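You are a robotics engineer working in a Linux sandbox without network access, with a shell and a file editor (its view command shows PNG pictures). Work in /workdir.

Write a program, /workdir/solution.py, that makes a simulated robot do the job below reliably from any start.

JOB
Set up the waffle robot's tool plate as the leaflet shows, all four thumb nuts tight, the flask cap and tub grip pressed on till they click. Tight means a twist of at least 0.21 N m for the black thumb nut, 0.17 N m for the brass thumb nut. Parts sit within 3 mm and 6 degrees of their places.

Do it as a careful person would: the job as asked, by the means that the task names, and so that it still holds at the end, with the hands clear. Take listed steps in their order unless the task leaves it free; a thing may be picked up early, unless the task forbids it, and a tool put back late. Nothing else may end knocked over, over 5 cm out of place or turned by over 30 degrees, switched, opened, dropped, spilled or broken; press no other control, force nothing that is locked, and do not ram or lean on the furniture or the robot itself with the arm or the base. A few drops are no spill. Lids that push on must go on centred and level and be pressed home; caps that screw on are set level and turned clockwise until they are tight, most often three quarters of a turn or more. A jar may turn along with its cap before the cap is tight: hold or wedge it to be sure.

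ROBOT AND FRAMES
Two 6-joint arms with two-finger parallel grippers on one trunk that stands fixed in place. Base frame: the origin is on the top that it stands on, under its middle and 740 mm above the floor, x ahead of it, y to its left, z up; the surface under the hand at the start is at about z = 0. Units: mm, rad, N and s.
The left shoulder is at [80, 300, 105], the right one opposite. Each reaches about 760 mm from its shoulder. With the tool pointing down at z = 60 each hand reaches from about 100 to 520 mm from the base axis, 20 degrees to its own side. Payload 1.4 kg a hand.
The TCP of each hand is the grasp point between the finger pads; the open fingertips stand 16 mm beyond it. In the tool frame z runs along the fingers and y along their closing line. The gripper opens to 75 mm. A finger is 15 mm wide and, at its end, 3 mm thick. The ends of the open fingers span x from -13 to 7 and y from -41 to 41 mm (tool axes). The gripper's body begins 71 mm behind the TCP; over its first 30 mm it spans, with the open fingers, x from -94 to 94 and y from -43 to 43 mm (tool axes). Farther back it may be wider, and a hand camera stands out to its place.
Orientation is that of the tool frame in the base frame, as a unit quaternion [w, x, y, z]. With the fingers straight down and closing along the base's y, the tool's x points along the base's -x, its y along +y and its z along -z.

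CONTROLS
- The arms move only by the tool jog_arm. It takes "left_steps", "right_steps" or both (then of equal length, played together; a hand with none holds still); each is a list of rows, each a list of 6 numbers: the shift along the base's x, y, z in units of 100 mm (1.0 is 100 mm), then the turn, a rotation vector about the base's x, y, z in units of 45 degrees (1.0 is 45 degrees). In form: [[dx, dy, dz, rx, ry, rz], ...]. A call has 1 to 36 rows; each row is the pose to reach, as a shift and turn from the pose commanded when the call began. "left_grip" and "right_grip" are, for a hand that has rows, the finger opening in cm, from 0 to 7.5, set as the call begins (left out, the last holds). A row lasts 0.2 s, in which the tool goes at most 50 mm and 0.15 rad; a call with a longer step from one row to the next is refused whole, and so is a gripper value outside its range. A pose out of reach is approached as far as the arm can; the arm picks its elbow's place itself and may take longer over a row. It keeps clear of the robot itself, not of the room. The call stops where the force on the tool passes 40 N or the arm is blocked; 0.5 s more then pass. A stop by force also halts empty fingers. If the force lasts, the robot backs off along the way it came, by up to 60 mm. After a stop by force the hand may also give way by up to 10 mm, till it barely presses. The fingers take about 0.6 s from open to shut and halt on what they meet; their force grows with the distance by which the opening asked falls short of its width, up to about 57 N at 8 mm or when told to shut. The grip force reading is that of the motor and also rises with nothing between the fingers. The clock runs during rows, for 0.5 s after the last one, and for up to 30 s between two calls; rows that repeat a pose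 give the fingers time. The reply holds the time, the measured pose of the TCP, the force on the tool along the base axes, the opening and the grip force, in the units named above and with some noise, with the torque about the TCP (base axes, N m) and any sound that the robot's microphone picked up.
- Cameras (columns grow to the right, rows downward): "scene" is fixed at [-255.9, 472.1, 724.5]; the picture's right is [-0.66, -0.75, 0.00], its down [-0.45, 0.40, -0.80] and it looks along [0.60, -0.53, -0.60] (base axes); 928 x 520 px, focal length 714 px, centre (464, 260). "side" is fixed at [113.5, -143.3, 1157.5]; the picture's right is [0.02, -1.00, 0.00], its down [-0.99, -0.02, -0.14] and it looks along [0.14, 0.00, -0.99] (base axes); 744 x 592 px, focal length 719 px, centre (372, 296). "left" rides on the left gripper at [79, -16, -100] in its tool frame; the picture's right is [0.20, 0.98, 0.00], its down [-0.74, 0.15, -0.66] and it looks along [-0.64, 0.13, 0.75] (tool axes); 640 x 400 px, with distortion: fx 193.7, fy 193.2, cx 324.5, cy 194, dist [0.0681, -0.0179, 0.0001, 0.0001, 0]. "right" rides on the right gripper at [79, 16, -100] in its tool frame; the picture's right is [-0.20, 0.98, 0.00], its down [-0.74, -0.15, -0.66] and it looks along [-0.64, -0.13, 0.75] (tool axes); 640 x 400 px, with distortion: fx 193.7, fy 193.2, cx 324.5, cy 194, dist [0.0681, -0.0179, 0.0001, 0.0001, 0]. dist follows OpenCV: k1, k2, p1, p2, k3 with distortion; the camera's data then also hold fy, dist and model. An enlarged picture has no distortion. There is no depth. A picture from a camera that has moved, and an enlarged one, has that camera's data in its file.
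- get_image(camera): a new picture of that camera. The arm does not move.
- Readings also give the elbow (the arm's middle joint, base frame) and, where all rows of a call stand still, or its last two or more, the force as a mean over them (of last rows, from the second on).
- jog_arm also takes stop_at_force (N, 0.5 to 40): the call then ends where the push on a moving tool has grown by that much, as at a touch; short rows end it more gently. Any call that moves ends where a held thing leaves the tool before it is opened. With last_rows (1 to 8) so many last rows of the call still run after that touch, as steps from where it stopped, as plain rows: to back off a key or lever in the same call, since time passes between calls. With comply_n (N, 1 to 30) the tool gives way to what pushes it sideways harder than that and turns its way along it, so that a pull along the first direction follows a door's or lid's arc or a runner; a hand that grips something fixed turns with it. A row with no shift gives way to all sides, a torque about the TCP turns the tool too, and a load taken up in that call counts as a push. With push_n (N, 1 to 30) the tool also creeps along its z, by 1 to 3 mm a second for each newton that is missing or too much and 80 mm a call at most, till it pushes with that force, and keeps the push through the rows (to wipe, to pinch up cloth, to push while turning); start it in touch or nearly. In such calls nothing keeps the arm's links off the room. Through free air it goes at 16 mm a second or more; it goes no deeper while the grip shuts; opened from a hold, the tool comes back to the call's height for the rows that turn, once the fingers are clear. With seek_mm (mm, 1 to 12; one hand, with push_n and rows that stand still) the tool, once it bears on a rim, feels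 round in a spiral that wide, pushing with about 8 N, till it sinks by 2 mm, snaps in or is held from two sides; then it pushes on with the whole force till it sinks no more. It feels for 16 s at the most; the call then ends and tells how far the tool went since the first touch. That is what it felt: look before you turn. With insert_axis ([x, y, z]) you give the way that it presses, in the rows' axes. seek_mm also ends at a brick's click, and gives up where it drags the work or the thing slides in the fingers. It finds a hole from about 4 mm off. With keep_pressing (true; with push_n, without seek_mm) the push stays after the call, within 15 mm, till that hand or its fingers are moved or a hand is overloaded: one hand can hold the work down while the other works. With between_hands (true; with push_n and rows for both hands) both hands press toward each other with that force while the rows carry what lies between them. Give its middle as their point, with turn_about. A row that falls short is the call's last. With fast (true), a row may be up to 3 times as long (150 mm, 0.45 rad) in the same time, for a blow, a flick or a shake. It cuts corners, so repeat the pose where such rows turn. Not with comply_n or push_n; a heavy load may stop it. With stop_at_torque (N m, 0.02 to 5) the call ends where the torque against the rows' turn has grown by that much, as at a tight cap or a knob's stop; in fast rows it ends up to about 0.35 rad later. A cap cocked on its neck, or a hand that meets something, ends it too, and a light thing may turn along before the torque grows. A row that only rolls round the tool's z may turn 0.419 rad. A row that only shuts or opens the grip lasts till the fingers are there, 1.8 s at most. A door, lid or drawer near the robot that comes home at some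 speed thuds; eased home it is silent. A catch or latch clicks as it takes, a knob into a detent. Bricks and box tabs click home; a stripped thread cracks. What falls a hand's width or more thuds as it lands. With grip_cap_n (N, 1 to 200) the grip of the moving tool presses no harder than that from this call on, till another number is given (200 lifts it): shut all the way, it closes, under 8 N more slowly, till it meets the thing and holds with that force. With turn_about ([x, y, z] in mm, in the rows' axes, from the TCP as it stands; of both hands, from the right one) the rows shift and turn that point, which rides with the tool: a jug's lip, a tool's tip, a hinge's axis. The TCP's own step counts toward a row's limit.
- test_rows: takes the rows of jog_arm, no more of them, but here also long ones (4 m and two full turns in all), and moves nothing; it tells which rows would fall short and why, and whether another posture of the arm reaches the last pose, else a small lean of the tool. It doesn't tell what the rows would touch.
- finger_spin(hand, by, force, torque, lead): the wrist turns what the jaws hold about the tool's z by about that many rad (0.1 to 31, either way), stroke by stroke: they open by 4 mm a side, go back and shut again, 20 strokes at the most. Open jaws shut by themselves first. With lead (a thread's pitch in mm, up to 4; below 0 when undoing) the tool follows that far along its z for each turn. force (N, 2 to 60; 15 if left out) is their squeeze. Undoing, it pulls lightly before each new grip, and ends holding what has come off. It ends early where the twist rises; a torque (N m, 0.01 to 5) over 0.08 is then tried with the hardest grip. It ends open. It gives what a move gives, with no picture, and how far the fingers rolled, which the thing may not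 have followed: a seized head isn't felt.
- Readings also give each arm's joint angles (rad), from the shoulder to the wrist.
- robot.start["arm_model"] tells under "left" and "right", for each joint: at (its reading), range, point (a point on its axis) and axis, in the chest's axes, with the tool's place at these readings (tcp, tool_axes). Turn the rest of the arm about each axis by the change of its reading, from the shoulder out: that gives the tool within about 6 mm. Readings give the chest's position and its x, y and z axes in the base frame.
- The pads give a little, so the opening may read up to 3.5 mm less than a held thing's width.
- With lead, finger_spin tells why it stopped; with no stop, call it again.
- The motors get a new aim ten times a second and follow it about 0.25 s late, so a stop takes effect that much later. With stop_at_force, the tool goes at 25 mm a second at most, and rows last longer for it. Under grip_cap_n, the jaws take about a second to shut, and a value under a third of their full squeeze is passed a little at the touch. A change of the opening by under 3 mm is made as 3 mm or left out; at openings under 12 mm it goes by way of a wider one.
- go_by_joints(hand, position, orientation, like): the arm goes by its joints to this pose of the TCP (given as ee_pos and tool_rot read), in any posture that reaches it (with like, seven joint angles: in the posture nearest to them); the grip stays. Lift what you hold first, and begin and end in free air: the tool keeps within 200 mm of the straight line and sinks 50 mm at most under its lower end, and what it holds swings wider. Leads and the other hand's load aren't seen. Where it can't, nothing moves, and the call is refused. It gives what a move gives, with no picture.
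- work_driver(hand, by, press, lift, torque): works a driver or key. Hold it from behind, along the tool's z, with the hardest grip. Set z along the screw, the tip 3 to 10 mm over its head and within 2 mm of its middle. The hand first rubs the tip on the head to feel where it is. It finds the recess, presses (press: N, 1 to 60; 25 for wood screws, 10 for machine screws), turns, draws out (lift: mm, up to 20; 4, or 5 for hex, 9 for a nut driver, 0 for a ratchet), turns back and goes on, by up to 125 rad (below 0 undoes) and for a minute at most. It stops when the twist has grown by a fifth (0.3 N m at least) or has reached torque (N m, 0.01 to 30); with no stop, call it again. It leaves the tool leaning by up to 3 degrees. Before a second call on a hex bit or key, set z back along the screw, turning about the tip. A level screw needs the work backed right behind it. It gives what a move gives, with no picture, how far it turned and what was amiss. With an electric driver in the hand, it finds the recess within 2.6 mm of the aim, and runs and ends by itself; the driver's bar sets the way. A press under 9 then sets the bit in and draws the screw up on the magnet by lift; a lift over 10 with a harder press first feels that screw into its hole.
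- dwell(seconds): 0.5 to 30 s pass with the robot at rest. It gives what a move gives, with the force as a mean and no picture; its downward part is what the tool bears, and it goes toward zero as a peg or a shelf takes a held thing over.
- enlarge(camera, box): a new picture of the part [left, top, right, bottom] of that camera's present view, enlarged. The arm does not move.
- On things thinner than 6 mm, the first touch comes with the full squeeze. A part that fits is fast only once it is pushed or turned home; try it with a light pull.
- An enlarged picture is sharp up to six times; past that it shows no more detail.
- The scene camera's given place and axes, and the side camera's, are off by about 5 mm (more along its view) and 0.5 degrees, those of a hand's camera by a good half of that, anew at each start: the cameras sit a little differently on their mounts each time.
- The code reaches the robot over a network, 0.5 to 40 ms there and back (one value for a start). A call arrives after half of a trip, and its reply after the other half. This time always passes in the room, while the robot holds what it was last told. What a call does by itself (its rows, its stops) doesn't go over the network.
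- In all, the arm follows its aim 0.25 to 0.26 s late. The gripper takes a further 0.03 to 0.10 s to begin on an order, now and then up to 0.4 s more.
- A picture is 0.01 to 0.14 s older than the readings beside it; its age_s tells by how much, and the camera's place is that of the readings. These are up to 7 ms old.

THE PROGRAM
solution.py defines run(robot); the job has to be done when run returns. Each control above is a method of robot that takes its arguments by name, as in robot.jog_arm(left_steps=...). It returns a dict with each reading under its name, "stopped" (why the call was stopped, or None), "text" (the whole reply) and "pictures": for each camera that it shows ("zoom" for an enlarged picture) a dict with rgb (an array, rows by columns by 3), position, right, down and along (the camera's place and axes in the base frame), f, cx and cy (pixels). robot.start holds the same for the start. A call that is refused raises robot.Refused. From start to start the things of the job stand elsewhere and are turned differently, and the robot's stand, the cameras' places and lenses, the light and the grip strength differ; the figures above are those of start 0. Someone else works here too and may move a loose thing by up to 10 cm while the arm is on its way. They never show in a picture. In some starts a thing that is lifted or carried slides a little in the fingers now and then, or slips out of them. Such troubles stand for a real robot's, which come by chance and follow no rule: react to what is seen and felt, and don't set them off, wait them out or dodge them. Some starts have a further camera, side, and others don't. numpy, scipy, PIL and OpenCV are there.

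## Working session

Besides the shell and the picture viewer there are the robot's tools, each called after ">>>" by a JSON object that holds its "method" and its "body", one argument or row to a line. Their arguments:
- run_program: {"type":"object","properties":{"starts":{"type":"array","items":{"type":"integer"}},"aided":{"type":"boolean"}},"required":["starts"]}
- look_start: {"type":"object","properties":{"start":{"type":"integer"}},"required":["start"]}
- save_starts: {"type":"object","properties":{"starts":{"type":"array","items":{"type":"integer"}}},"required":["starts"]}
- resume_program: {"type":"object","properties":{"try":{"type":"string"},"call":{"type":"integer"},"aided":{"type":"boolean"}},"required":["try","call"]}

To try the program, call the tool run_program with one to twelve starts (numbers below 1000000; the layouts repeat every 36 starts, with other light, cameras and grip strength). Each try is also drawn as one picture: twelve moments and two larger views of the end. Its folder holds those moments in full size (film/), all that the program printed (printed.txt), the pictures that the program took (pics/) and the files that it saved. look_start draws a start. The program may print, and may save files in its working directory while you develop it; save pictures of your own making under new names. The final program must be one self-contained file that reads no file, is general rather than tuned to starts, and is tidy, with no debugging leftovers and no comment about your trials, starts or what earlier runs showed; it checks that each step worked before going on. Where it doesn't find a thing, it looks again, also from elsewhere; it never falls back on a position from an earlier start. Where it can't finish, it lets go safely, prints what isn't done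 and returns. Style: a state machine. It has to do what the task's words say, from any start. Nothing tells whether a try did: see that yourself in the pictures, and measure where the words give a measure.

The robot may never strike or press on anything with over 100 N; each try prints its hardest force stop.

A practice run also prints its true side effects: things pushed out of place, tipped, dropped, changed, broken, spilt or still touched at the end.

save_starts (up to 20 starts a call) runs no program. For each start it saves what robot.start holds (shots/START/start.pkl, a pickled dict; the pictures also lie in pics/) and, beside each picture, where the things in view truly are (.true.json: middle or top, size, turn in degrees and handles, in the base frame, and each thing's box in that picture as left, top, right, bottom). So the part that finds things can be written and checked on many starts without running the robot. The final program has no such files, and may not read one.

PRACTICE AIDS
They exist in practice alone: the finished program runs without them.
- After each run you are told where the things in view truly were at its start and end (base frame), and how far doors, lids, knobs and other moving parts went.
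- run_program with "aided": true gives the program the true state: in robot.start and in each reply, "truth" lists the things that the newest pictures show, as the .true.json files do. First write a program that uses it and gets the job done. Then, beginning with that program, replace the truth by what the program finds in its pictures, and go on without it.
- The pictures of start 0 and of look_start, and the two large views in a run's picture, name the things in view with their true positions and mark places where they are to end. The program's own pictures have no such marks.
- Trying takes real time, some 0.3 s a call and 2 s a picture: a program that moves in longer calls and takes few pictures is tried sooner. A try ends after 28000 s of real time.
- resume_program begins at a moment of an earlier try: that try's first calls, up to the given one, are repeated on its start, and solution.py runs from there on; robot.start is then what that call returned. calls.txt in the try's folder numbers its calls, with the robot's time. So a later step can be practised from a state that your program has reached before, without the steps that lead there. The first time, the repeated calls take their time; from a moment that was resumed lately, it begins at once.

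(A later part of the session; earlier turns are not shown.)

```bash
cd /workdir; cat src/h_planner.py; cat dev/ed.py
```

```text
from g_hunt import *

# ----------------------------------------------------------------------------------- planner


@dataclass
class Move:
    """One pick and the placing that follows it."""
    hand: str
    grasp: np.ndarray  # the tool's pose in the part's frame
    centre: np.ndarray
    width: float
    twin: np.ndarray  # the symmetry by which the part is taken
    skew: float  # by how much the fingers meet it askew
    opening: float  # with which they come down on it
    target: np.ndarray  # where the part is set down; for a final move, the symmetry at its goal
    final: bool


def skewed(tools, centres, skew):
    """Tool poses turned about upright axes through the centres (columns)."""
    turned = turn(Z, skew) @ tools
    turned[..., 3:] += centres - turn(Z, skew) @ centres
    return turned


def approach_opening(width, room=14):
    return np.minimum(width + room, OPEN)


def release_opening(width):
    return width + 5


class Grasps:
    """All the ways to hold one kind of part."""

    def __init__(self, kind):
        self.kind, rows = kind, []
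        for pinch, side, angle, less in itertools.product(kind.pinches, (1, -1), range(0, 360, 10),
                                                          (0, 2, 4)):
            closing = pinch.axis * side
            along = rot(closing * angle * DEG) @ (Y if closing[2] else -Z)
            origin = pinch.centre + along * (pinch.depth - less - FINGER_PROFILE[0, 0])
            if side > 0 or kind.folds == 1 or closing[2]:
                rows.append((frame(np.c_[np.cross(closing, along), closing, along], origin),
                             (*pinch.centre, 1), pinch.width, pinch.cost + 0.3 * less))
        self.tools, self.centres, self.widths, self.costs = map(np.array, zip(*rows))
        self._clear = {}

    def clear_of_part(self, pose):
        """Which grasps come from above and past the part itself, as it lies at a pose."""
        key = self.kind.stance_index(pose)
        if key not in self._clear:
            level = shift(z=100) @ self.kind.stances[key]
            tools, terrain = level @ self.tools, Terrain([(self.kind.shape, level)], room=False)
            clear = (tools[:, 2, 2] < -np.cos(62 * DEG)) & (abs(tools[:, 2, 1]) < 0.5)
            for openings in (approach_opening(self.widths), self.widths + 10):
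                clear[clear] = terrain.admits(tools[clear], openings[clear])
            self._clear[key] = clear
        return self._clear[key]

    def rate(self, world, terrain, poses, rise, openings, spare=1.5 * DEG, skew=0.0):
        """What it costs each hand to use each grasp at each pose: [pose, hand, grasp]."""
        costs = np.full((len(poses), 2, len(self.tools)), np.inf)
        at, grasp = np.nonzero([self.clear_of_part(pose) for pose in poses])
        tools = skewed(poses[at] @ self.tools[grasp], poses[at] @ self.centres[grasp, :, None], skew)
        tilt = np.arccos(np.clip(-tools[:, 2, 2], -1, 1))
        own = self.costs[grasp] + 2.5 * tilt ** 2 + 0.3 * tilt
        spares = np.array([np.minimum(*(world.solve(hand, shift(z=height) @ tools)[1]
                                        for height in (0, rise))) for hand in SIDES])
        palms = tools[:, :2] @ (-44, 0, -70, 1)
        inner = np.array([norm(palms - shoulder(hand)[:2]) for hand in SIDES])
        usable = (spares > spare) & (tilt < 65 * DEG)
        for hand, pose in world.shunned:
            alike = (tools[:, :3, :3] * pose[:3, :3]).sum((1, 2)) > 1 + 2 * np.cos(15 * DEG)
            usable[list(SIDES).index(hand)] &= ~alike | (norm(tools[:, :3, 3] - pose[:3, 3]) > 12)
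        tried = usable.any(0)
        tried[tried] = terrain.admits(tools[tried], openings[grasp[tried]])
        for i in range(2):
            good = usable[i] & tried
            strain = 2 * np.exp(-spares[i, good] / (4 * DEG)) + 4 * ramp(inner[i, good], 190, 130)
            costs[at[good], i, grasp[good]] = own[good] + strain
        return costs


def stopovers(world, kind, rests, terrain, count=120):
    """Free places on the table or the plate where a part can be set down and taken anew."""
    random = np.random.default_rng(0)
    points = outline_points(kind.shape)
    for rest in rests:
        wanted = count if kind.folds or abs(rest[2, 2]) < 0.9 else count // 8
        draws = random.uniform((130, -480, -np.pi), (480, 480, np.pi), (12 * wanted, 3))
        draws[::2, 1] /= 3
        draws = draws[abs(draws[:, 1] - world.named('plate')[0].local[1, 3]) < 520]
        middle = apply(rest, kind.shape.middle)
        poses = np.array([shift(x, y) @ turn(Z, yaw) @ shift(*-middle[:2]) @ rest for x, y, yaw in draws])
        floor = terrain.under(terrain.bare, poses, points)[1].min(1)
        ceiling = terrain.under(terrain.broad, poses, points)[1].max(1)
        poses[:, 2, 3] += floor
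        yield from poses[(ceiling - floor < 1) & ((floor < 1) | (abs(floor - PLATE_TOP) < 1))][:wanted]


def toppling(kind, pose):
    """A pose a little nearer to upside down, from which a part falls onto its side by itself."""
    leant = about(apply(pose, kind.shape.middle), np.r_[0, 0, 0, 12 * DEG * np.cross(Z, pose[:3, 2])]) @ pose
    return shift(z=lowest(kind.shape, pose) - lowest(kind.shape, leant)) @ leant


REGRASP_COST = 5.0


@dataclass
class Picks:
    """The ways to take a body where it lies."""
    costs: np.ndarray  # [twin, hand, grasp]
    skew: float
    openings: np.ndarray


def rate_picks(world, body, grasps, terrain):
    """The ways to take a body squarely, or else with little room, or else askew."""
    twins = body.local @ body.kind.symmetries
    for room in (14, 6):
        openings = approach_opening(grasps.widths, room)
        costs = grasps.rate(world, terrain, twins, 10, openings)
        if np.isfinite(costs).any():
            return Picks(costs, 0.0, openings)
    around = terrain.including(body)
    for skew in np.array([10, -10, 20, -20, 30, -30, 40, -40]) * DEG:
        openings = approach_opening(grasps.widths, 14 + 50 * abs(skew))
        costs = grasps.rate(world, around, twins, 5, openings, 0.5 * DEG, skew)
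        for closing in np.linspace(openings, grasps.widths, 5)[1:-1]:
            if np.isfinite(costs).any():
                costs = np.maximum(costs, grasps.rate(world, terrain, twins, 5, closing, 0.5 * DEG, skew))
        if np.isfinite(costs).any():
            break
    return Picks(costs, skew, openings)


def rate_stays(world, grasps, terrain, stops):
    """Each stopover in all its symmetries, and what it costs to leave a part or take it there."""
    turned = (np.reshape(stops, (-1, 1, 4, 4)) @ grasps.kind.symmetries).reshape(-1, 4, 4)
    return turned, grasps.rate(world, terrain, turned, 15, approach_opening(grasps.widths), 4 * DEG)


def cheapest_move(grasps, picks, targets, placings, finals=0):
    """The best pick and placing with one grasp, or None. So many of the first targets are final."""
    totals = picks.costs + placings.min(0, initial=np.inf)
    if not np.isfinite(totals).any():
        return None
    twin, hand, grasp = np.unravel_index(totals.argmin(), totals.shape)
    target = placings[:, hand, grasp].argmin()
    return Move(list(SIDES)[hand], grasps.tools[grasp], grasps.centres[grasp], grasps.widths[grasp],
                grasps.kind.symmetries[twin], picks.skew, picks.openings[grasp], targets[target],
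                target < finals)


def plan_move(world, body, grasps, step, goal, but=()):
    """The first move of the cheapest way to bring a body to its goal, or None."""
    kind, terrain = body.kind, terrain_of(world, but=[body, *but])
    twins, picks = kind.symmetries, rate_picks(world, body, grasps, terrain)
    ends = grasps.rate(world, terrain, goal @ twins, step.travel + 8, release_opening(grasps.widths),
                       3 * DEG)
    tilt = np.arccos(np.clip(-grasps.tools[:, 2, 2], -1, 1))
    ends += 6 * tilt ** 2 + step.clicks * (24 * tilt ** 2 + 15 * (tilt > 25 * DEG))
    targets, placings = twins, ends
    ideal = picks.costs.min() + ends.min()
    if not np.isfinite(ideal):
        return None
    if picks.skew or (picks.costs.min(0) + ends.min(0)).min() > ideal + REGRASP_COST:
        way = kind.rest_index(body.local)
        rests = [rest for i, rest in enumerate(kind.rests) if i == way or rest[2, 2] > (0.9, -0.5)[way > 0]]
        stops = np.array(list(stopovers(world, kind, rests, terrain)))
        turned, takes = rate_stays(world, grasps, terrain, stops)
        stays = takes
        if body.local[2, 2] < -0.8:
            turned, stays = rate_stays(world, grasps, terrain, [toppling(kind, stop) for stop in stops])
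        targets = np.r_[targets, turned]
        for _ in range(3):
            onward = (takes + placings.min(0)).reshape(len(stops), -1).min(1) + REGRASP_COST
            onward += 0.05 * stops[:, 2, 3]
            placings = np.r_[ends, stays + np.repeat(onward, len(twins))[:, None, None]]
        if picks.skew:
            placings[:len(twins)] = np.inf
    return cheapest_move(grasps, picks, targets, placings, len(twins))


def plan_aside(world, body, grasps):
    """A move that sets a body down on the table, well away from where it lies and from the rest."""
    kind, terrain = body.kind, terrain_of(world, but=[body])
    stops = np.array(list(stopovers(world, kind, [kind.rests[kind.rest_index(body.local)]], terrain)))
    middles = stops @ (*kind.shape.middle, 1)
    others = np.array([apply(other.local, other.kind.shape.middle) for other in world.found()])
    crowding = ramp(norm((middles[:, None, :3] - others)[..., :2]).min(1), 130, 50)
    free = (world.floor(middles[:, :3]) == 0) & (norm(middles[:, :2] - body.local[:2, 3]) > 130)
    turned, stays = rate_stays(world, grasps, terrain, stops[free])
    stays += 6 * np.repeat(crowding[free], len(kind.symmetries))[:, None, None]
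    return cheapest_move(grasps, rate_picks(world, body, grasps, terrain), turned, stays)


def in_the_way(world, body, grasps, step, goal):
    """The loose parts that keep a body from being taken or from being set in its place."""
    ends = np.vstack([apply(pose, outline_points(body.kind.shape)[::10]) for pose in (body.local, goal)])
    gaps = {other: norm((apply(other.local, np.vstack(other.kind.shape.solids))[:, None] - ends)[..., :2]).min()
            for other in world.loose_parts() if other.local is not None and other is not body}
    near = sorted((other for other in gaps if gaps[other] < 120), key=gaps.get)[:4]
    for count in range(1, len(near) + 1):
        if plan_move(world, body, grasps, step, goal, near[:count]):
            return near[:count][::-1]
    return []


FORK = 10.0  # the opening with which a part is pushed
FORKS = grid(range(-30, 31, 10), range(-40, 41, 10), (0, 180)) * DEG  # the tool's lean, cant and roll


def forks_behind(body, terrain, bearing):
    """Tool poses from which the fingers, a little open, push a part along a bearing."""
    kind, tips, ahead = body.kind, fingers_at(FORK), rot(Z * bearing) @ X
    middle = apply(body.local, Z * np.mean(kind.core[2:]))
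    tools = np.array([shift(*middle) @ turn(Z, bearing) @ turn(Y, lean) @ turn(X, cant) @ turn(Z, roll)
                      @ FINGERS_DOWN @ shift(z=-8) for lean, cant, roll in FORKS])
    tools[:, 2, 3] += lowest(kind.shape, body.local) + 3 - terrain.under(terrain.bare, tools, tips)[0].min(1)
    for _ in range(int(kind.shape.radius + 10)):
        tools[terrain.gap(terrain.narrow, shift(*3 * ahead) @ tools, tips) < 1.2, :3, 3] -= 2 * ahead
    return tools


def plan_shoves(world, body, grasps):
    """Ways to push a part to where it can be gripped, the best first: hand, tool's poses and shift."""
    kind, openings, shoves = body.kind, np.full(len(FORKS), FORK), []
    everything, others = terrain_of(world), terrain_of(world, but=[body])

    def free_at(tools, terrain):
        spares = [world.solve(hand, np.array([tools, shift(z=15) @ tools]))[1].min(0) for hand in SIDES]
        return terrain.admits(tools, openings) & (np.array(spares) > 2 * DEG)

    for bearing in np.arange(0, 360, 15) * DEG:
        tools, ahead = forks_behind(body, everything, bearing), rot(Z * bearing) @ X
        behind = np.logical_and.accumulate([free_at(shift(*-back * ahead) @ tools, everything)
                                            for back in range(0, 181, 15)])[::3]
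        for length in range(10, 101, 10):
            there = shift(*(length - 6) * ahead) @ body.local
            behind &= free_at(shift(*length * ahead) @ tools, others)
            if not behind.any() or abs(others.gap(others.bare, there, outline_points(kind.shape))) > 2:
                break
            if length in (40, 70, 100):
                cost = length / 40 + grasps.rate(world, others, there @ kind.symmetries, 15,
                                                 approach_opening(grasps.widths)).min()
                for back, hand, fork in np.argwhere(behind & np.isfinite(cost)):
                    poses = [shift(*s * ahead) @ tools[fork] for s in np.linspace(-45 * back, length, 12)]
                    shoves.append((cost - back / 10 + 4 * norm(FORKS[fork, :2]) ** 2,
                                   list(SIDES)[hand], np.array(poses), length * ahead))
    return [shove[1:] for shove in sorted(shoves, key=lambda shove: shove[0])]


def plan_stroke(world, body, seat):
    """The hand, and the tool's poses on a nut, for the longest clockwise stroke on it."""
    pinch = body.kind.pinches[0]
    grasp = shift(z=pinch.centre[2] - pinch.depth + FINGER_PROFILE[0, 0] + 0.5) @ FINGERS_DOWN
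    grasps = np.array([turn(Z, -angle * DEG) @ grasp for angle in range(0, 720, 5)])
    tools = shift(*seat) @ grasps
    free = terrain_of(world, but=[body]).admits(tools, np.full(len(tools), pinch.width + 12))
    strokes = []
    for hand in SIDES:
        good = free & (np.minimum(*(world.solve(hand, shift(z=z) @ tools)[1] for z in (0, 25))) > 5 * DEG)
        for fits, run in itertools.groupby(range(len(tools)), good.__getitem__):
            strokes.append((hand, grasps[list(run) if fits else []]))
    return max(strokes, key=lambda stroke: len(stroke[1]))


def raised(world, hand, tools, heights):
    """Tool poses lifted by each of the heights and leant outward as far as the arm needs it.

    Gives the poses, their joint readings and whether they are in reach, as [pose, height].
    """
    outward = unit((tools[:, :3, 3] - shoulder(hand)) * (1, 1, 0))
    leans = np.cross(outward, Z)[:, None] * (np.arange(0, 70, 2) * DEG)[:, None]
    turns = Rotation.from_rotvec(leans.reshape(-1, 3)).as_matrix().reshape(len(tools), 1, -1, 3, 3)
    poses = np.tile(tools[:, None, None], (1, len(heights), turns.shape[2], 1, 1))
    poses[..., :3, :3] = turns @ poses[..., :3, :3]
    poses[..., 2, 3] += np.array(heights)[:, None]
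    joints, spare = world.solve(hand, poses)
    good = spare >= np.clip(world.solve(hand, tools)[1], 0, 1.5 * DEG)[:, None, None] - 1e-6
    first = (*np.indices(good.shape[:2]), np.where(good.any(2), good.argmax(2), spare.argmax(2)))
    return poses[first], joints[first], good.any(2)


def plan_lookouts(world, point, used):
    """Hands and their joint readings by how well they show a point, away from the eyes already used."""
    arms, wrists = ((-25, 12), (-10, 5), (5, -5), (20, -20), (35, -42)), ((0, 0), (20, -90), (-20, 90))
    postures = [(hand, posture(hand, (yaw, *arm, pitch, *wrist))) for hand, yaw, arm, pitch, wrist
                in itertools.product(SIDES, range(-80, 91, 10), arms, (-6, -25), wrists)]
    tools = np.array([tool_pose(hand, joints) for hand, joints in postures])
    cameras = tools @ np.array([camera_mount(hand) for hand, _ in postures])
    eyes = cameras[:, :3, 3]
    seen = np.einsum('nab,na->nb', cameras[:, :3, :3], point - eyes)
    costs = 250 * norm(unit(seen) - unit(np.array([0, -0.2, 1]))) + abs(norm(seen) - 260)
    costs += 250 * sum(ramp(norm(eyes - eye), 170, 40) for eye in used)
    heights = np.maximum(terrain_of(world).broad, 100)
    costs[Terrain.gap(heights, tools, np.r_[BODY_POINTS, fingers_at(OPEN)]) < 30] = np.inf
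    return [postures[i] for i in np.argsort(costs) if np.isfinite(costs[i])]


def plan_way(world, hand, goal, opening, floor=0.0):
    """Joint readings that take the hand and its load over everything to the goal readings."""
    start = world.joints[hand]
    line = np.linspace(start, goal, int(max(abs(goal - start) * (30, 30, 25, 20, 20, 11))) + 2)
    tools = np.array([world.tool(hand, joints) for joints in line])
    loads = [apply(body.local, outline_points(body.kind.shape)) for body in world.found() if body.hand == hand]
    points = np.vstack([BODY_POINTS, fingers_at(opening)[::3], *loads])
    poses, joints, in_reach = raised(world, hand, tools, np.arange(0, 330, 10))
    joints += (line - world.solve(hand, tools)[0])[:, None]
    terrain = terrain_of(world)
    floor = max(floor, PLATE_TOP, min(tallest(world.missing()), 140))
    blocked = terrain.gap(np.maximum(terrain.broad, floor), poses, points) < 14
    levels = np.arange(blocked.shape[1])
    needs = np.minimum((blocked * (levels + 1)).max(1), (in_reach * levels).max(1))
    index = np.arange(len(line))
    chosen = (needs - np.maximum(abs(index[:, None] - index) - 1, 0)).max(1)
    chosen = np.minimum(chosen, (in_reach * levels).max(1))
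    return np.r_[joints[0, :chosen[0]], joints[index, chosen], joints[-1, :chosen[-1]][::-1]]
def sub(fn,a,b,n=1):
    p='/workdir/src/'+fn;s=open(p).read();assert s.count(a)>=1,(fn,a)
    assert n==0 or s.count(a)==1,('ambiguous',fn,a)
    open(p,'w').write(s.replace(a,b))
def between(fn,a,b,new):
    p='/workdir/src/'+fn;s=open(p).read();i=s.index(a);j=s.index(b,i) if b else len(s)
    open(p,'w').write(s[:i]+new+s[j:])
```

```bash
cd /workdir; cat src/d_views.py | sed -n 1,277p; cat src/g_hunt.py
```

```text
from c_shapes import *

# ------------------------------------------------------------------------------------- views

SHADES = 32


def picture_pose(picture):
    axes = np.array([picture['right'], picture['down'], picture['along']], float).T
    left, _, right = np.linalg.svd(axes)
    return frame(left @ right, picture['position'])


def lens_matrix(picture):
    return np.array([[picture['f'], 0, picture['cx'] - 0.5],
                     [0, picture.get('fy', picture['f']), picture['cy'] - 0.5], [0, 0, 1]])


def undistorted(picture, focal, corner, size):
    """A window of an ideal camera, filled from a picture, and how deep in the picture each pixel lies."""
    ideal = lens_matrix({'f': focal, 'cx': -corner[0], 'cy': -corner[1]})
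    u, v = cv2.initUndistortRectifyMap(lens_matrix(picture), np.array(picture.get('dist', np.zeros(5))),
                                       None, ideal, size.tolist(), cv2.CV_32F)
    height, width = picture['rgb'].shape[:2]
    rgb = cv2.remap(picture['rgb'], u, v, cv2.INTER_CUBIC, borderMode=cv2.BORDER_REPLICATE)
    return rgb, np.minimum(np.minimum(u, width - 1 - u, out=u), np.minimum(v, height - 1 - v, out=v))


def stitch(whole, tiles):
    """One undistorted picture from enlarged tiles, with the exposure of the whole picture."""
    focal = float(np.median([tile['f'] for tile in tiles]))
    spans = np.array([(np.array([(0, 0), tile['rgb'].shape[1::-1]]) - (tile['cx'], tile['cy']))
                      * focal / tile['f'] for tile in tiles])
    corner = spans[:, 0].min(0)
    spans = (spans - corner).astype(int)
    backdrop, depth = undistorted(whole, focal, corner, spans[:, 1].max(0))
    result, weights = backdrop.copy(), np.full(depth.shape, 1e-3, np.float32)
    for tile, (start, end) in zip(tiles, spans):
        rgb, inside = undistorted(tile, focal, corner + start, end - start)
        window = np.s_[start[1]:end[1], start[0]:end[0]]
        shared = (inside > 0) & (depth[window] > 0) & (rgb[..., 0] < 240)
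        gain = (backdrop[window][shared].sum(0) + 1) / (rgb[shared].sum(0) + 1)
        weight = np.clip(inside, 0, 30) ** 2
        result[window] = cv2.blendLinear(result[window], cv2.transform(rgb, np.diag(gain)),
                                         weights[window], weight)
        weights[window] += weight
    return dict(whole, rgb=result, f=focal, fy=focal, cx=-corner[0], cy=-corner[1],
                blank=(weights < 0.5) & (depth < 0))


class View:
    """An undistorted picture with the present estimate of its camera's pose."""

    def __init__(self, camera, picture):
        self.camera = camera
        self.given = picture_pose(picture)
        self.pose = self.given
        self.focal, self.centre = picture['f'], lens_matrix(picture)[:2, 2]
        self.rgb = picture['rgb']
        self.size = np.array(self.rgb.shape[1::-1])
        self.blocked = picture.get('blank', np.zeros(self.rgb.shape[:2])).astype(np.uint8)
        self.screens = []  # (shape, pose in the camera's frame) of the camera's own hand
        self.cache = {}

    @property
    def eye(self):
        return self.pose[:3, 3]

    def project(self, points):
        """Pixels and depths of points."""
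        local = (points - self.eye) @ self.pose[:3, :3]
        depth = np.maximum(local[..., 2], 1e-3)
        return local[..., :2] / depth[..., None] * self.focal + self.centre, depth

    def scale_at(self, point):
        """Pixels for each mm at a point."""
        return self.focal / max(self.project(point)[1], 30.0)

    def lookup(self, image, pixels):
        """The image's values at the pixels; it may be a reduced copy of the picture."""
        ratio = image.shape[1] / self.size[0]
        u = np.clip((pixels[..., 0] + 0.5) * ratio, 0, image.shape[1] - 1).astype(np.int32)
        v = np.clip((pixels[..., 1] + 0.5) * ratio, 0, image.shape[0] - 1).astype(np.int32)
        return image.reshape(-1, *image.shape[2:]).take(v * image.shape[1] + u, 0)

    def within(self, pixels, margin=3):
        return ((pixels > margin) & (pixels < self.size - 1 - margin)).all(-1)

    def shows(self, points):
        """Which points lie in the picture, clear of the robot's arms."""
        pixels, depth = self.project(points)
        return self.within(pixels) & (depth > 20) & (self.lookup(self.blocked, pixels) == 0)

    def fill(self, image, corners, value=1):
        """Paints the outline of a convex solid."""
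        pixels, depth = self.project(corners)
        pixels = np.clip(pixels[depth > 10], -3e4, 3e4)
        if len(pixels) > 2:
            cv2.fillConvexPoly(image, cv2.convexHull(pixels.round().astype(np.int32)), value)

    def smooth(self, sigma):
        """The blurred picture, with so many SHADES to each of its levels."""
        if ('smooth', sigma) not in self.cache:
            self.cache['smooth', sigma] = cv2.GaussianBlur(self.rgb * np.int16(SHADES), (0, 0), sigma)
        return self.cache['smooth', sigma]

    def agreement(self, pixels, normals, blur):
        """How well the picture's edges agree, within a blur, with edges at each row of pixels."""
        x, y = normals.T
        doubled = np.c_[x * x - y * y, 2 * x * y].astype(np.float32) / (127 * len(normals))
        return self.lookup(self._edge_field(blur), pixels).reshape(len(pixels), -1) @ doubled.ravel()

    def _edge_field(self, blur):
        """Edges as vectors up to 127 long at twice their normal's angle, spread over some pixels."""
        level = int(np.clip(round(2 * np.log2(max(blur, 1.0))), 0, 11))
        if ('field', level) not in self.cache:
            sigma = 2 ** (level / 2)
            step = max(1, int(sigma / 2))
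            image = cv2.resize(self._thin_edges().astype(np.float32), None, fx=1 / step, fy=1 / step,
                               interpolation=cv2.INTER_AREA)
            cv2.GaussianBlur(image, (0, 0), sigma / step, image)
            image /= np.maximum(0.4 / sigma, np.hypot(image[..., :1], image[..., 1:]) / 127)
            image[[0, -1]], image[:, [0, -1]] = 0, 0
            self.cache['field', level] = image.round(out=image).astype(np.int8)
        return self.cache['field', level]

    def _thin_edges(self):
        if 'thin' not in self.cache:
            image = self.smooth(1.2)
            gains = 45 / (image.mean(2, np.float32, keepdims=True) * 0.05 + 4 * SHADES)
            gx, gy = (cv2.Sobel(image, -1, *order) for order in ((1, 0), (0, 1)))
            for slopes in (gx, gy):
                np.multiply(slopes, gains, out=slopes, casting='unsafe')
            thin = cv2.Canny(gx, gy, 50, 90, L2gradient=True)
            where = np.nonzero((thin > 0) & (self.blocked == 0))
            gx, gy = gx[where] / 200, gy[where] / 200
            xx, xy, yy = (gx * gx).sum(1), (gx * gy).sum(1), (gy * gy).sum(1)
            self.cache['thin'] = np.zeros((*thin.shape, 2), np.int8)
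            self.cache['thin'][where] = 127 * np.c_[xx - yy, 2 * xy] / (xx + yy + 0.6)[:, None]
        return self.cache['thin']

    def nearest_edges(self, pixels, normals, reach):
        """How far along each normal the likeliest edge lies (pixels), and its strength (0 to 1)."""
        sigma, step = (0.7, 0.5) if reach < 5 else (1.2, 1.0) if reach < 12 else (2.0, 2.0)
        count = int(np.ceil(reach / step)) + 2
        offsets = np.arange(-count, count + 1) * step
        line = pixels[:, None] + normals[:, None] * offsets[:, None]
        profile = 0
        for aside in (-1.5, 0, 1.5):
            spots = (line + aside * sigma * normals[:, None, ::-1] * (1, -1)).astype(np.float32)
            profile = profile + cv2.remap(self.smooth(sigma), spots, None, cv2.INTER_LINEAR,
                                          borderMode=cv2.BORDER_REPLICATE) / np.float32(3 * SHADES)
        slope = norm(profile[:, 2:] - profile[:, :-2]) * (sigma + 0.6) / (2 * step)
        before, here, after, offsets = slope[:, :-2], slope[:, 1:-1], slope[:, 2:], offsets[2:-2]
        contrast = (here / (profile[:, 2:-2].mean(2) * 0.05 + 4)) ** 2
        strength = np.where((here >= before) & (here > after), contrast / (contrast + 1), 0)
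        merit = strength * (here / (here.max(1, keepdims=True) + 1e-6)) ** 0.3
        best = np.arange(len(pixels)), (merit * np.exp(-1.4 * (offsets / reach) ** 2)).argmax(1)
        bend = np.minimum(before[best] - 2 * here[best] + after[best], -1e-6)
        fraction = np.clip(0.5 * (before[best] - after[best]) / bend, -0.5, 0.5)
        return offsets[best[1]] + step * fraction, strength[best]


def visible_edges(view, shape, pose, others=()):
    """Points and tangents (six columns) of the edges that a posed shape shows in a view."""
    points, tangents = shape.edges(apply(inv(pose), view.eye))
    edges = np.c_[apply(pose, points), tangents @ pose[:3, :3].T]
    sight = unit(edges[:, :3] - view.eye)
    edges = edges[view.shows(edges[:, :3]) & (abs((sight * edges[:, 3:]).sum(1)) < 0.96)]
    screens = [(other, view.pose @ place, 1.0) for other, place in view.screens]
    for other, place, grow in screens + [(*each, 0.3) for each in others]:
        if len(edges):
            back = inv(place)
            edges = edges[~other.hides(apply(back, edges[:, :3]), apply(back, view.eye), grow)]
    return edges


def moved(edges, motion):
    return np.c_[apply(motion, edges[:, :3]), edges[:, 3:] @ motion[:3, :3].T]


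def about(point, twist):
    """The motion of a twist about a point."""
    return nudged(shift(*point), twist) @ shift(*-point)


def edge_normals(view, edges):
    """The edges' pixels, their normals in the picture, and the pixels that a mm moves them."""
    pixels, depth = view.project(edges[:, :3])
    normals = unit(view.project(edges[:, :3] + 0.1 * edges[:, 3:])[0] - pixels)[:, ::-1] * (-1, 1)
    axes = view.pose[:3, :3]
    off_axis = ((pixels - view.centre) * normals).sum(1)[:, None]
    return pixels, normals, (normals @ axes[:, :2].T * view.focal - off_axis * axes[:, 2]) / depth[:, None]


def edge_spread(view, edges, centre, cov):
    """The standard deviation (pixels) that an uncertain twist gives the edges' places."""
    gains = edge_normals(view, edges)[2]
    rows = np.c_[gains, np.cross(edges[:, :3] - centre, gains)]
    return float(np.sqrt(np.percentile(((rows @ cov) * rows).sum(1), 90)))


def search(view, edges, centre, cov):
    """The likely twist about a centre that lays the edges best on those of the picture."""
    spread = edge_spread(view, edges, centre, cov)
    finest = max(1.5, 0.6 * view.scale_at(centre))
    if spread < finest:
        return np.zeros(6)
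    random = np.random.default_rng(0)
    edges = edges[random.permutation(len(edges))[:260]]
    normals = edge_normals(view, edges)[1]
    values, vectors = np.linalg.eigh(cov)
    root = vectors * np.sqrt(np.maximum(values, 0))
    seeds, width, count = np.zeros((1, 6)), 1.2, 3000 if spread > 5 * finest else 800
    while True:
        blur = max(finest, spread * width / 4.5)
        draws = np.r_[seeds, np.repeat(seeds, count // len(seeds), 0)]
        draws[len(seeds):] += width * random.standard_normal((len(draws) - len(seeds), 6))
        twists = draws @ root.T
        turns = Rotation.from_rotvec(twists[:, 3:]).as_matrix()
        points = (edges[:, :3] - centre) @ turns.transpose(0, 2, 1) + centre + twists[:, None, :3]
        scores = view.agreement(view.project(points)[0], normals, blur)
        order = np.argsort(0.002 * (draws ** 2).sum(1) - scores)
        if spread * width < 1.5 * finest:
            return twists[order[0]]
        seeds, width, count = draws[order[:12]], width / 2.2, 720


@dataclass
class Fit:
    """Where a picture puts some edges."""
    motion: np.ndarray  # takes them from where they were expected to where they are seen
    information: np.ndarray  # of a further twist about the moved centre
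    pull: np.ndarray  # the information times the further twist that the picture alone asks for
    support: float  # the share of the edges that the picture shows


def refine(view, edges, centre, cov, start, rounds=(2.5, 2.0, 1.5, 1.2, 1.0, 1.0)):
    """Fits edges to a picture by a twist that is expected within cov of the start."""
    scale = view.scale_at(centre)
    twist, unit_reach = np.zeros(6), max(2.0, 0.8 * scale)
    for widen in rounds:
        motion = about(centre + start[:3], twist) @ about(centre, start)
        now = moved(edges, motion)
        pixels, normals, gains = edge_normals(view, now)
        offsets, strengths = view.nearest_edges(pixels, normals, unit_reach * widen)
        closeness = 1 / (1 + (offsets / (0.35 * unit_reach * widen)) ** 2)
        weights = strengths * closeness / (3 * (0.4 ** 2 + (0.12 * scale) ** 2))
        rows = np.c_[gains, np.cross(now[:, :3] - apply(motion, centre), gains)]
        information, pull = rows.T @ (rows * weights[:, None]), rows.T @ (weights * offsets)
        twist = np.linalg.solve(np.eye(6) + cov @ information, cov @ (pull + information @ twist))
    near = np.exp(-(offsets / (0.6 * unit_reach)) ** 4)
    return Fit(motion, information, pull, float(np.mean(np.minimum(1, 1.6 * strengths) * near)))


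def ball_points(centre, radius):
    return centre + radius * unit(grid(*[(-1, 0, 1)] * 3))


def block_robot(view, links):
    """Marks where the arms (their links' frames, by hand) and the camera pole hide the table."""
    rods = [((0, 0, 0), (0, 0, 60), 60), ((0, 0, 60), (-300, 0, 800), 35)]
    for hand, frames in links.items():
        yaw, upper, elbow, pitch, swing, roll, tool = frames[:, :3, 3]
        rods += [(yaw * (1, 1, 0), yaw, 48), (upper, elbow, 55)]
        if hand != view.camera:
            knee = apply(frames[2], (20, 0, 60))
            rods += [(elbow, knee, 60), (knee, pitch, 45), (pitch, swing, 50),
                     (swing, apply(frames[4], (90, 0, 0)), 40),
                     (roll, apply(frames[6], (-44, 0, -75)), 50),
                     (apply(frames[6], (-30, -45, -60)), apply(frames[6], (-30, 45, -60)), 50),
                     (apply(frames[6], (0, -25, -10)), apply(frames[6], (0, 25, -10)), 30),
                     (apply(frames[6], (0, 0, -115)), apply(frames[6], (88, 0, -111)), 32)]
    for start, end, radius in rods:
        stops = np.linspace(start, end, 5)
        for pair in zip(stops, stops[1:]):
            view.fill(view.blocked, np.vstack([ball_points(stop, radius) for stop in pair]))
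from g_finder import *


PLACES = grid(np.arange(0, 750, 50), np.arange(-900, 901, 50), [0])


def unexplained(world, view):
    """A copy of a view without the edges of the robot's hand and of the known bodies."""
    rest = copy.copy(view)
    rest.blocked, rest.cache = view.blocked.copy(), {}
    for body in world.found():
        edges = world.shown_edges(view, body)
        ends = edges[:, None, :3] + edges[:, None, 3:] * body.kind.shape.spacing * np.array([[-0.6], [0.6]])
        cv2.polylines(rest.blocked, list(view.project(ends)[0].round().astype(np.int32)), False, 1, 4)
    for shape, place in view.screens:
        view.fill(rest.blocked, apply(view.pose @ place, shape.solids[0]))
    return rest


@dataclass
class Guess:
    """Where a part may be."""
    pose: np.ndarray
    support: float
    evidence: float  # grows with the number of its edges that are seen
    certain: bool  # several views show it plainly


class Hunt:
    """The search for a part that has fallen or was moved, and may lie any way and on anything."""

    def __init__(self, world, body, likely=()):
        self.world, self.body, self.kind, self.poses = world, body, body.kind, list(likely)
        self.terrain, self.views = terrain_of(world), []

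    def sweep(self, view, places, count=10):
        """Poses round the places at which the part's edges and colour agree best with a picture."""
        kind, found = self.kind, []
        colours = colour_maps(view)
        paint = cv2.blur(colours[kind.colour], (5, 5)) if colours else np.zeros((1, 1))
        blur = max(2.0, kind.shape.radius / 22)
        yaws = 2 * np.pi * midpoints(int(2.1 * kind.shape.radius / blur))
        across = 50 * (midpoints(int(26 / blur)) - 0.5)
        for place in places[view.within(view.project(places)[0], -30)]:
            spots = place * (1, 1, 0) + grid(across, across, [0])
            tops = np.c_[spots[:, :2], self.terrain.under(self.terrain.bare, UPRIGHT, spots)[1]]
            spots[:, 2] = self.world.floor(spots)
            spots = np.r_[spots, tops[(tops[:, 2] > spots[:, 2] + 2) & (tops[:, 2] < 125)]]
            for rest in kind.rests:
                core = apply(rest, Z * np.mean(kind.core[2:]))
                pixels = view.project(spots + core * Z)[0]
                tints = view.lookup(paint, pixels) * view.within(pixels)
                folds = kind.folds or len(yaws) if abs(rest[2, 2]) > 0.9 else 1
                for yaw in yaws[:-(-len(yaws) // folds)]:
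                    pose = shift(*place) @ turn(Z, yaw) @ shift(*-core[:2]) @ rest
                    edges = moved(np.hstack(kind.shape.edges(apply(inv(pose), view.eye))), pose)
                    edges = edges[::max(1, len(edges) // 70)]
                    pixels = view.project(edges[:, :3] + (spots - place)[:, None])[0]
                    scores = view.agreement(pixels, edge_normals(view, edges)[1], blur * view.scale_at(place))
                    scores += 0.2 * tints
                    found.append((scores.max(), shift(*spots[scores.argmax()] - place) @ pose))
        best = []
        for _, pose in sorted(found, key=lambda each: -each[0])[:20 * count]:
            gaps = [kind.mismatch(pose, other) for other in best]
            if len(best) < count and all(far > 4 * blur or angle > 25 * DEG for far, angle in gaps):
                best.append(pose)
        return best

    def weigh(self, pose):
        """Fits the part to all views at once."""
        kind, seen = self.kind, {}
        others = [(body.kind.shape, self.world.pose(body)) for body in self.world.found()]
        cov = kind.doubt(pose, spread(2.5, 4, 6, 4))
        for view in self.views[::-1] * 3:
            edges, middle = visible_edges(view, kind.shape, pose, others), apply(pose, kind.shape.middle)
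            if len(edges) > max(20, 0.4 * len(kind.shape.edges(apply(inv(pose), view.eye))[0])):
                fit = refine(view, edges, middle, cov, search(view, edges, middle, cov), (2.0, 1.4, 1.0))
                pose, seen[view] = fit.motion @ pose, (fit.support, len(edges))
                cov = np.linalg.solve(np.eye(6) + cov @ fit.information / 30, cov)
                cov += kind.doubt(pose, spread(0.4, 0.4, 0.3, 0.3))
        if not seen:
            return Guess(pose, 0.0, 0.0, False)
        supports, counts = np.array(list(seen.values())).T
        points = outline_points(kind.shape)
        placed = apply(pose, points)
        sunk = np.percentile(self.world.floor(placed) - placed[:, 2], 97)
        afloat = self.terrain.gap(self.terrain.narrow, pose, points)
        supports -= 0.05 * max(max(sunk, afloat) - (2 if len(seen) > 1 else 6), 0)
        overturned = self.body.lead is not None and not kind.same_side_up(pose, self.body.lead)
        evidence = kind.evidence(counts, supports - 0.1 * (overturned and not self.body.fell)).sum()
        leaning = kind.upright(pose)[2] < np.cos(8 * DEG)
        certain = len(seen) > 1 and supports.mean() > kind.plain + 0.08 * leaning
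        return Guess(pose, supports.mean(), evidence, certain)

    def add(self, view, places):
        """Takes in another view. Gives the guess that the views bear out best, if there is one."""
        self.views.append(unexplained(self.world, view))
        self.poses += self.sweep(self.views[-1], places)
        self.poses += [view.pose @ each.seen for each in sightings(self.world, view, [self.kind])[:3]]
        guesses = sorted(map(self.weigh, self.poses), key=lambda guess: -guess.evidence)[:4]
        guesses += [self.weigh(pose) for guess in guesses for pose in self.kind.reversals(guess.pose)]
        guesses = [guess for guess in guesses if guess.support > self.kind.plain - 0.12]
        self.poses += [guess.pose for guess in guesses]
        return max(guesses, key=lambda guess: guess.evidence, default=None)

    def enter(self, view, pose):
        """Puts the body into the world at a pose that the views bear out."""
        world, body = self.world, self.body
        level = world.settled(self.kind, pose)
        distance, angle = self.kind.mismatch(pose, level)
        if distance < 2.5 and angle < 3 * DEG:
            world.put(body, level, spread(2, 0.5, 0.5, 2))
        else:
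            world.put(body, pose, spread(2, 2, 2, 2))
        world.measure(view, body)
        body.sure = body.hunted = True
```

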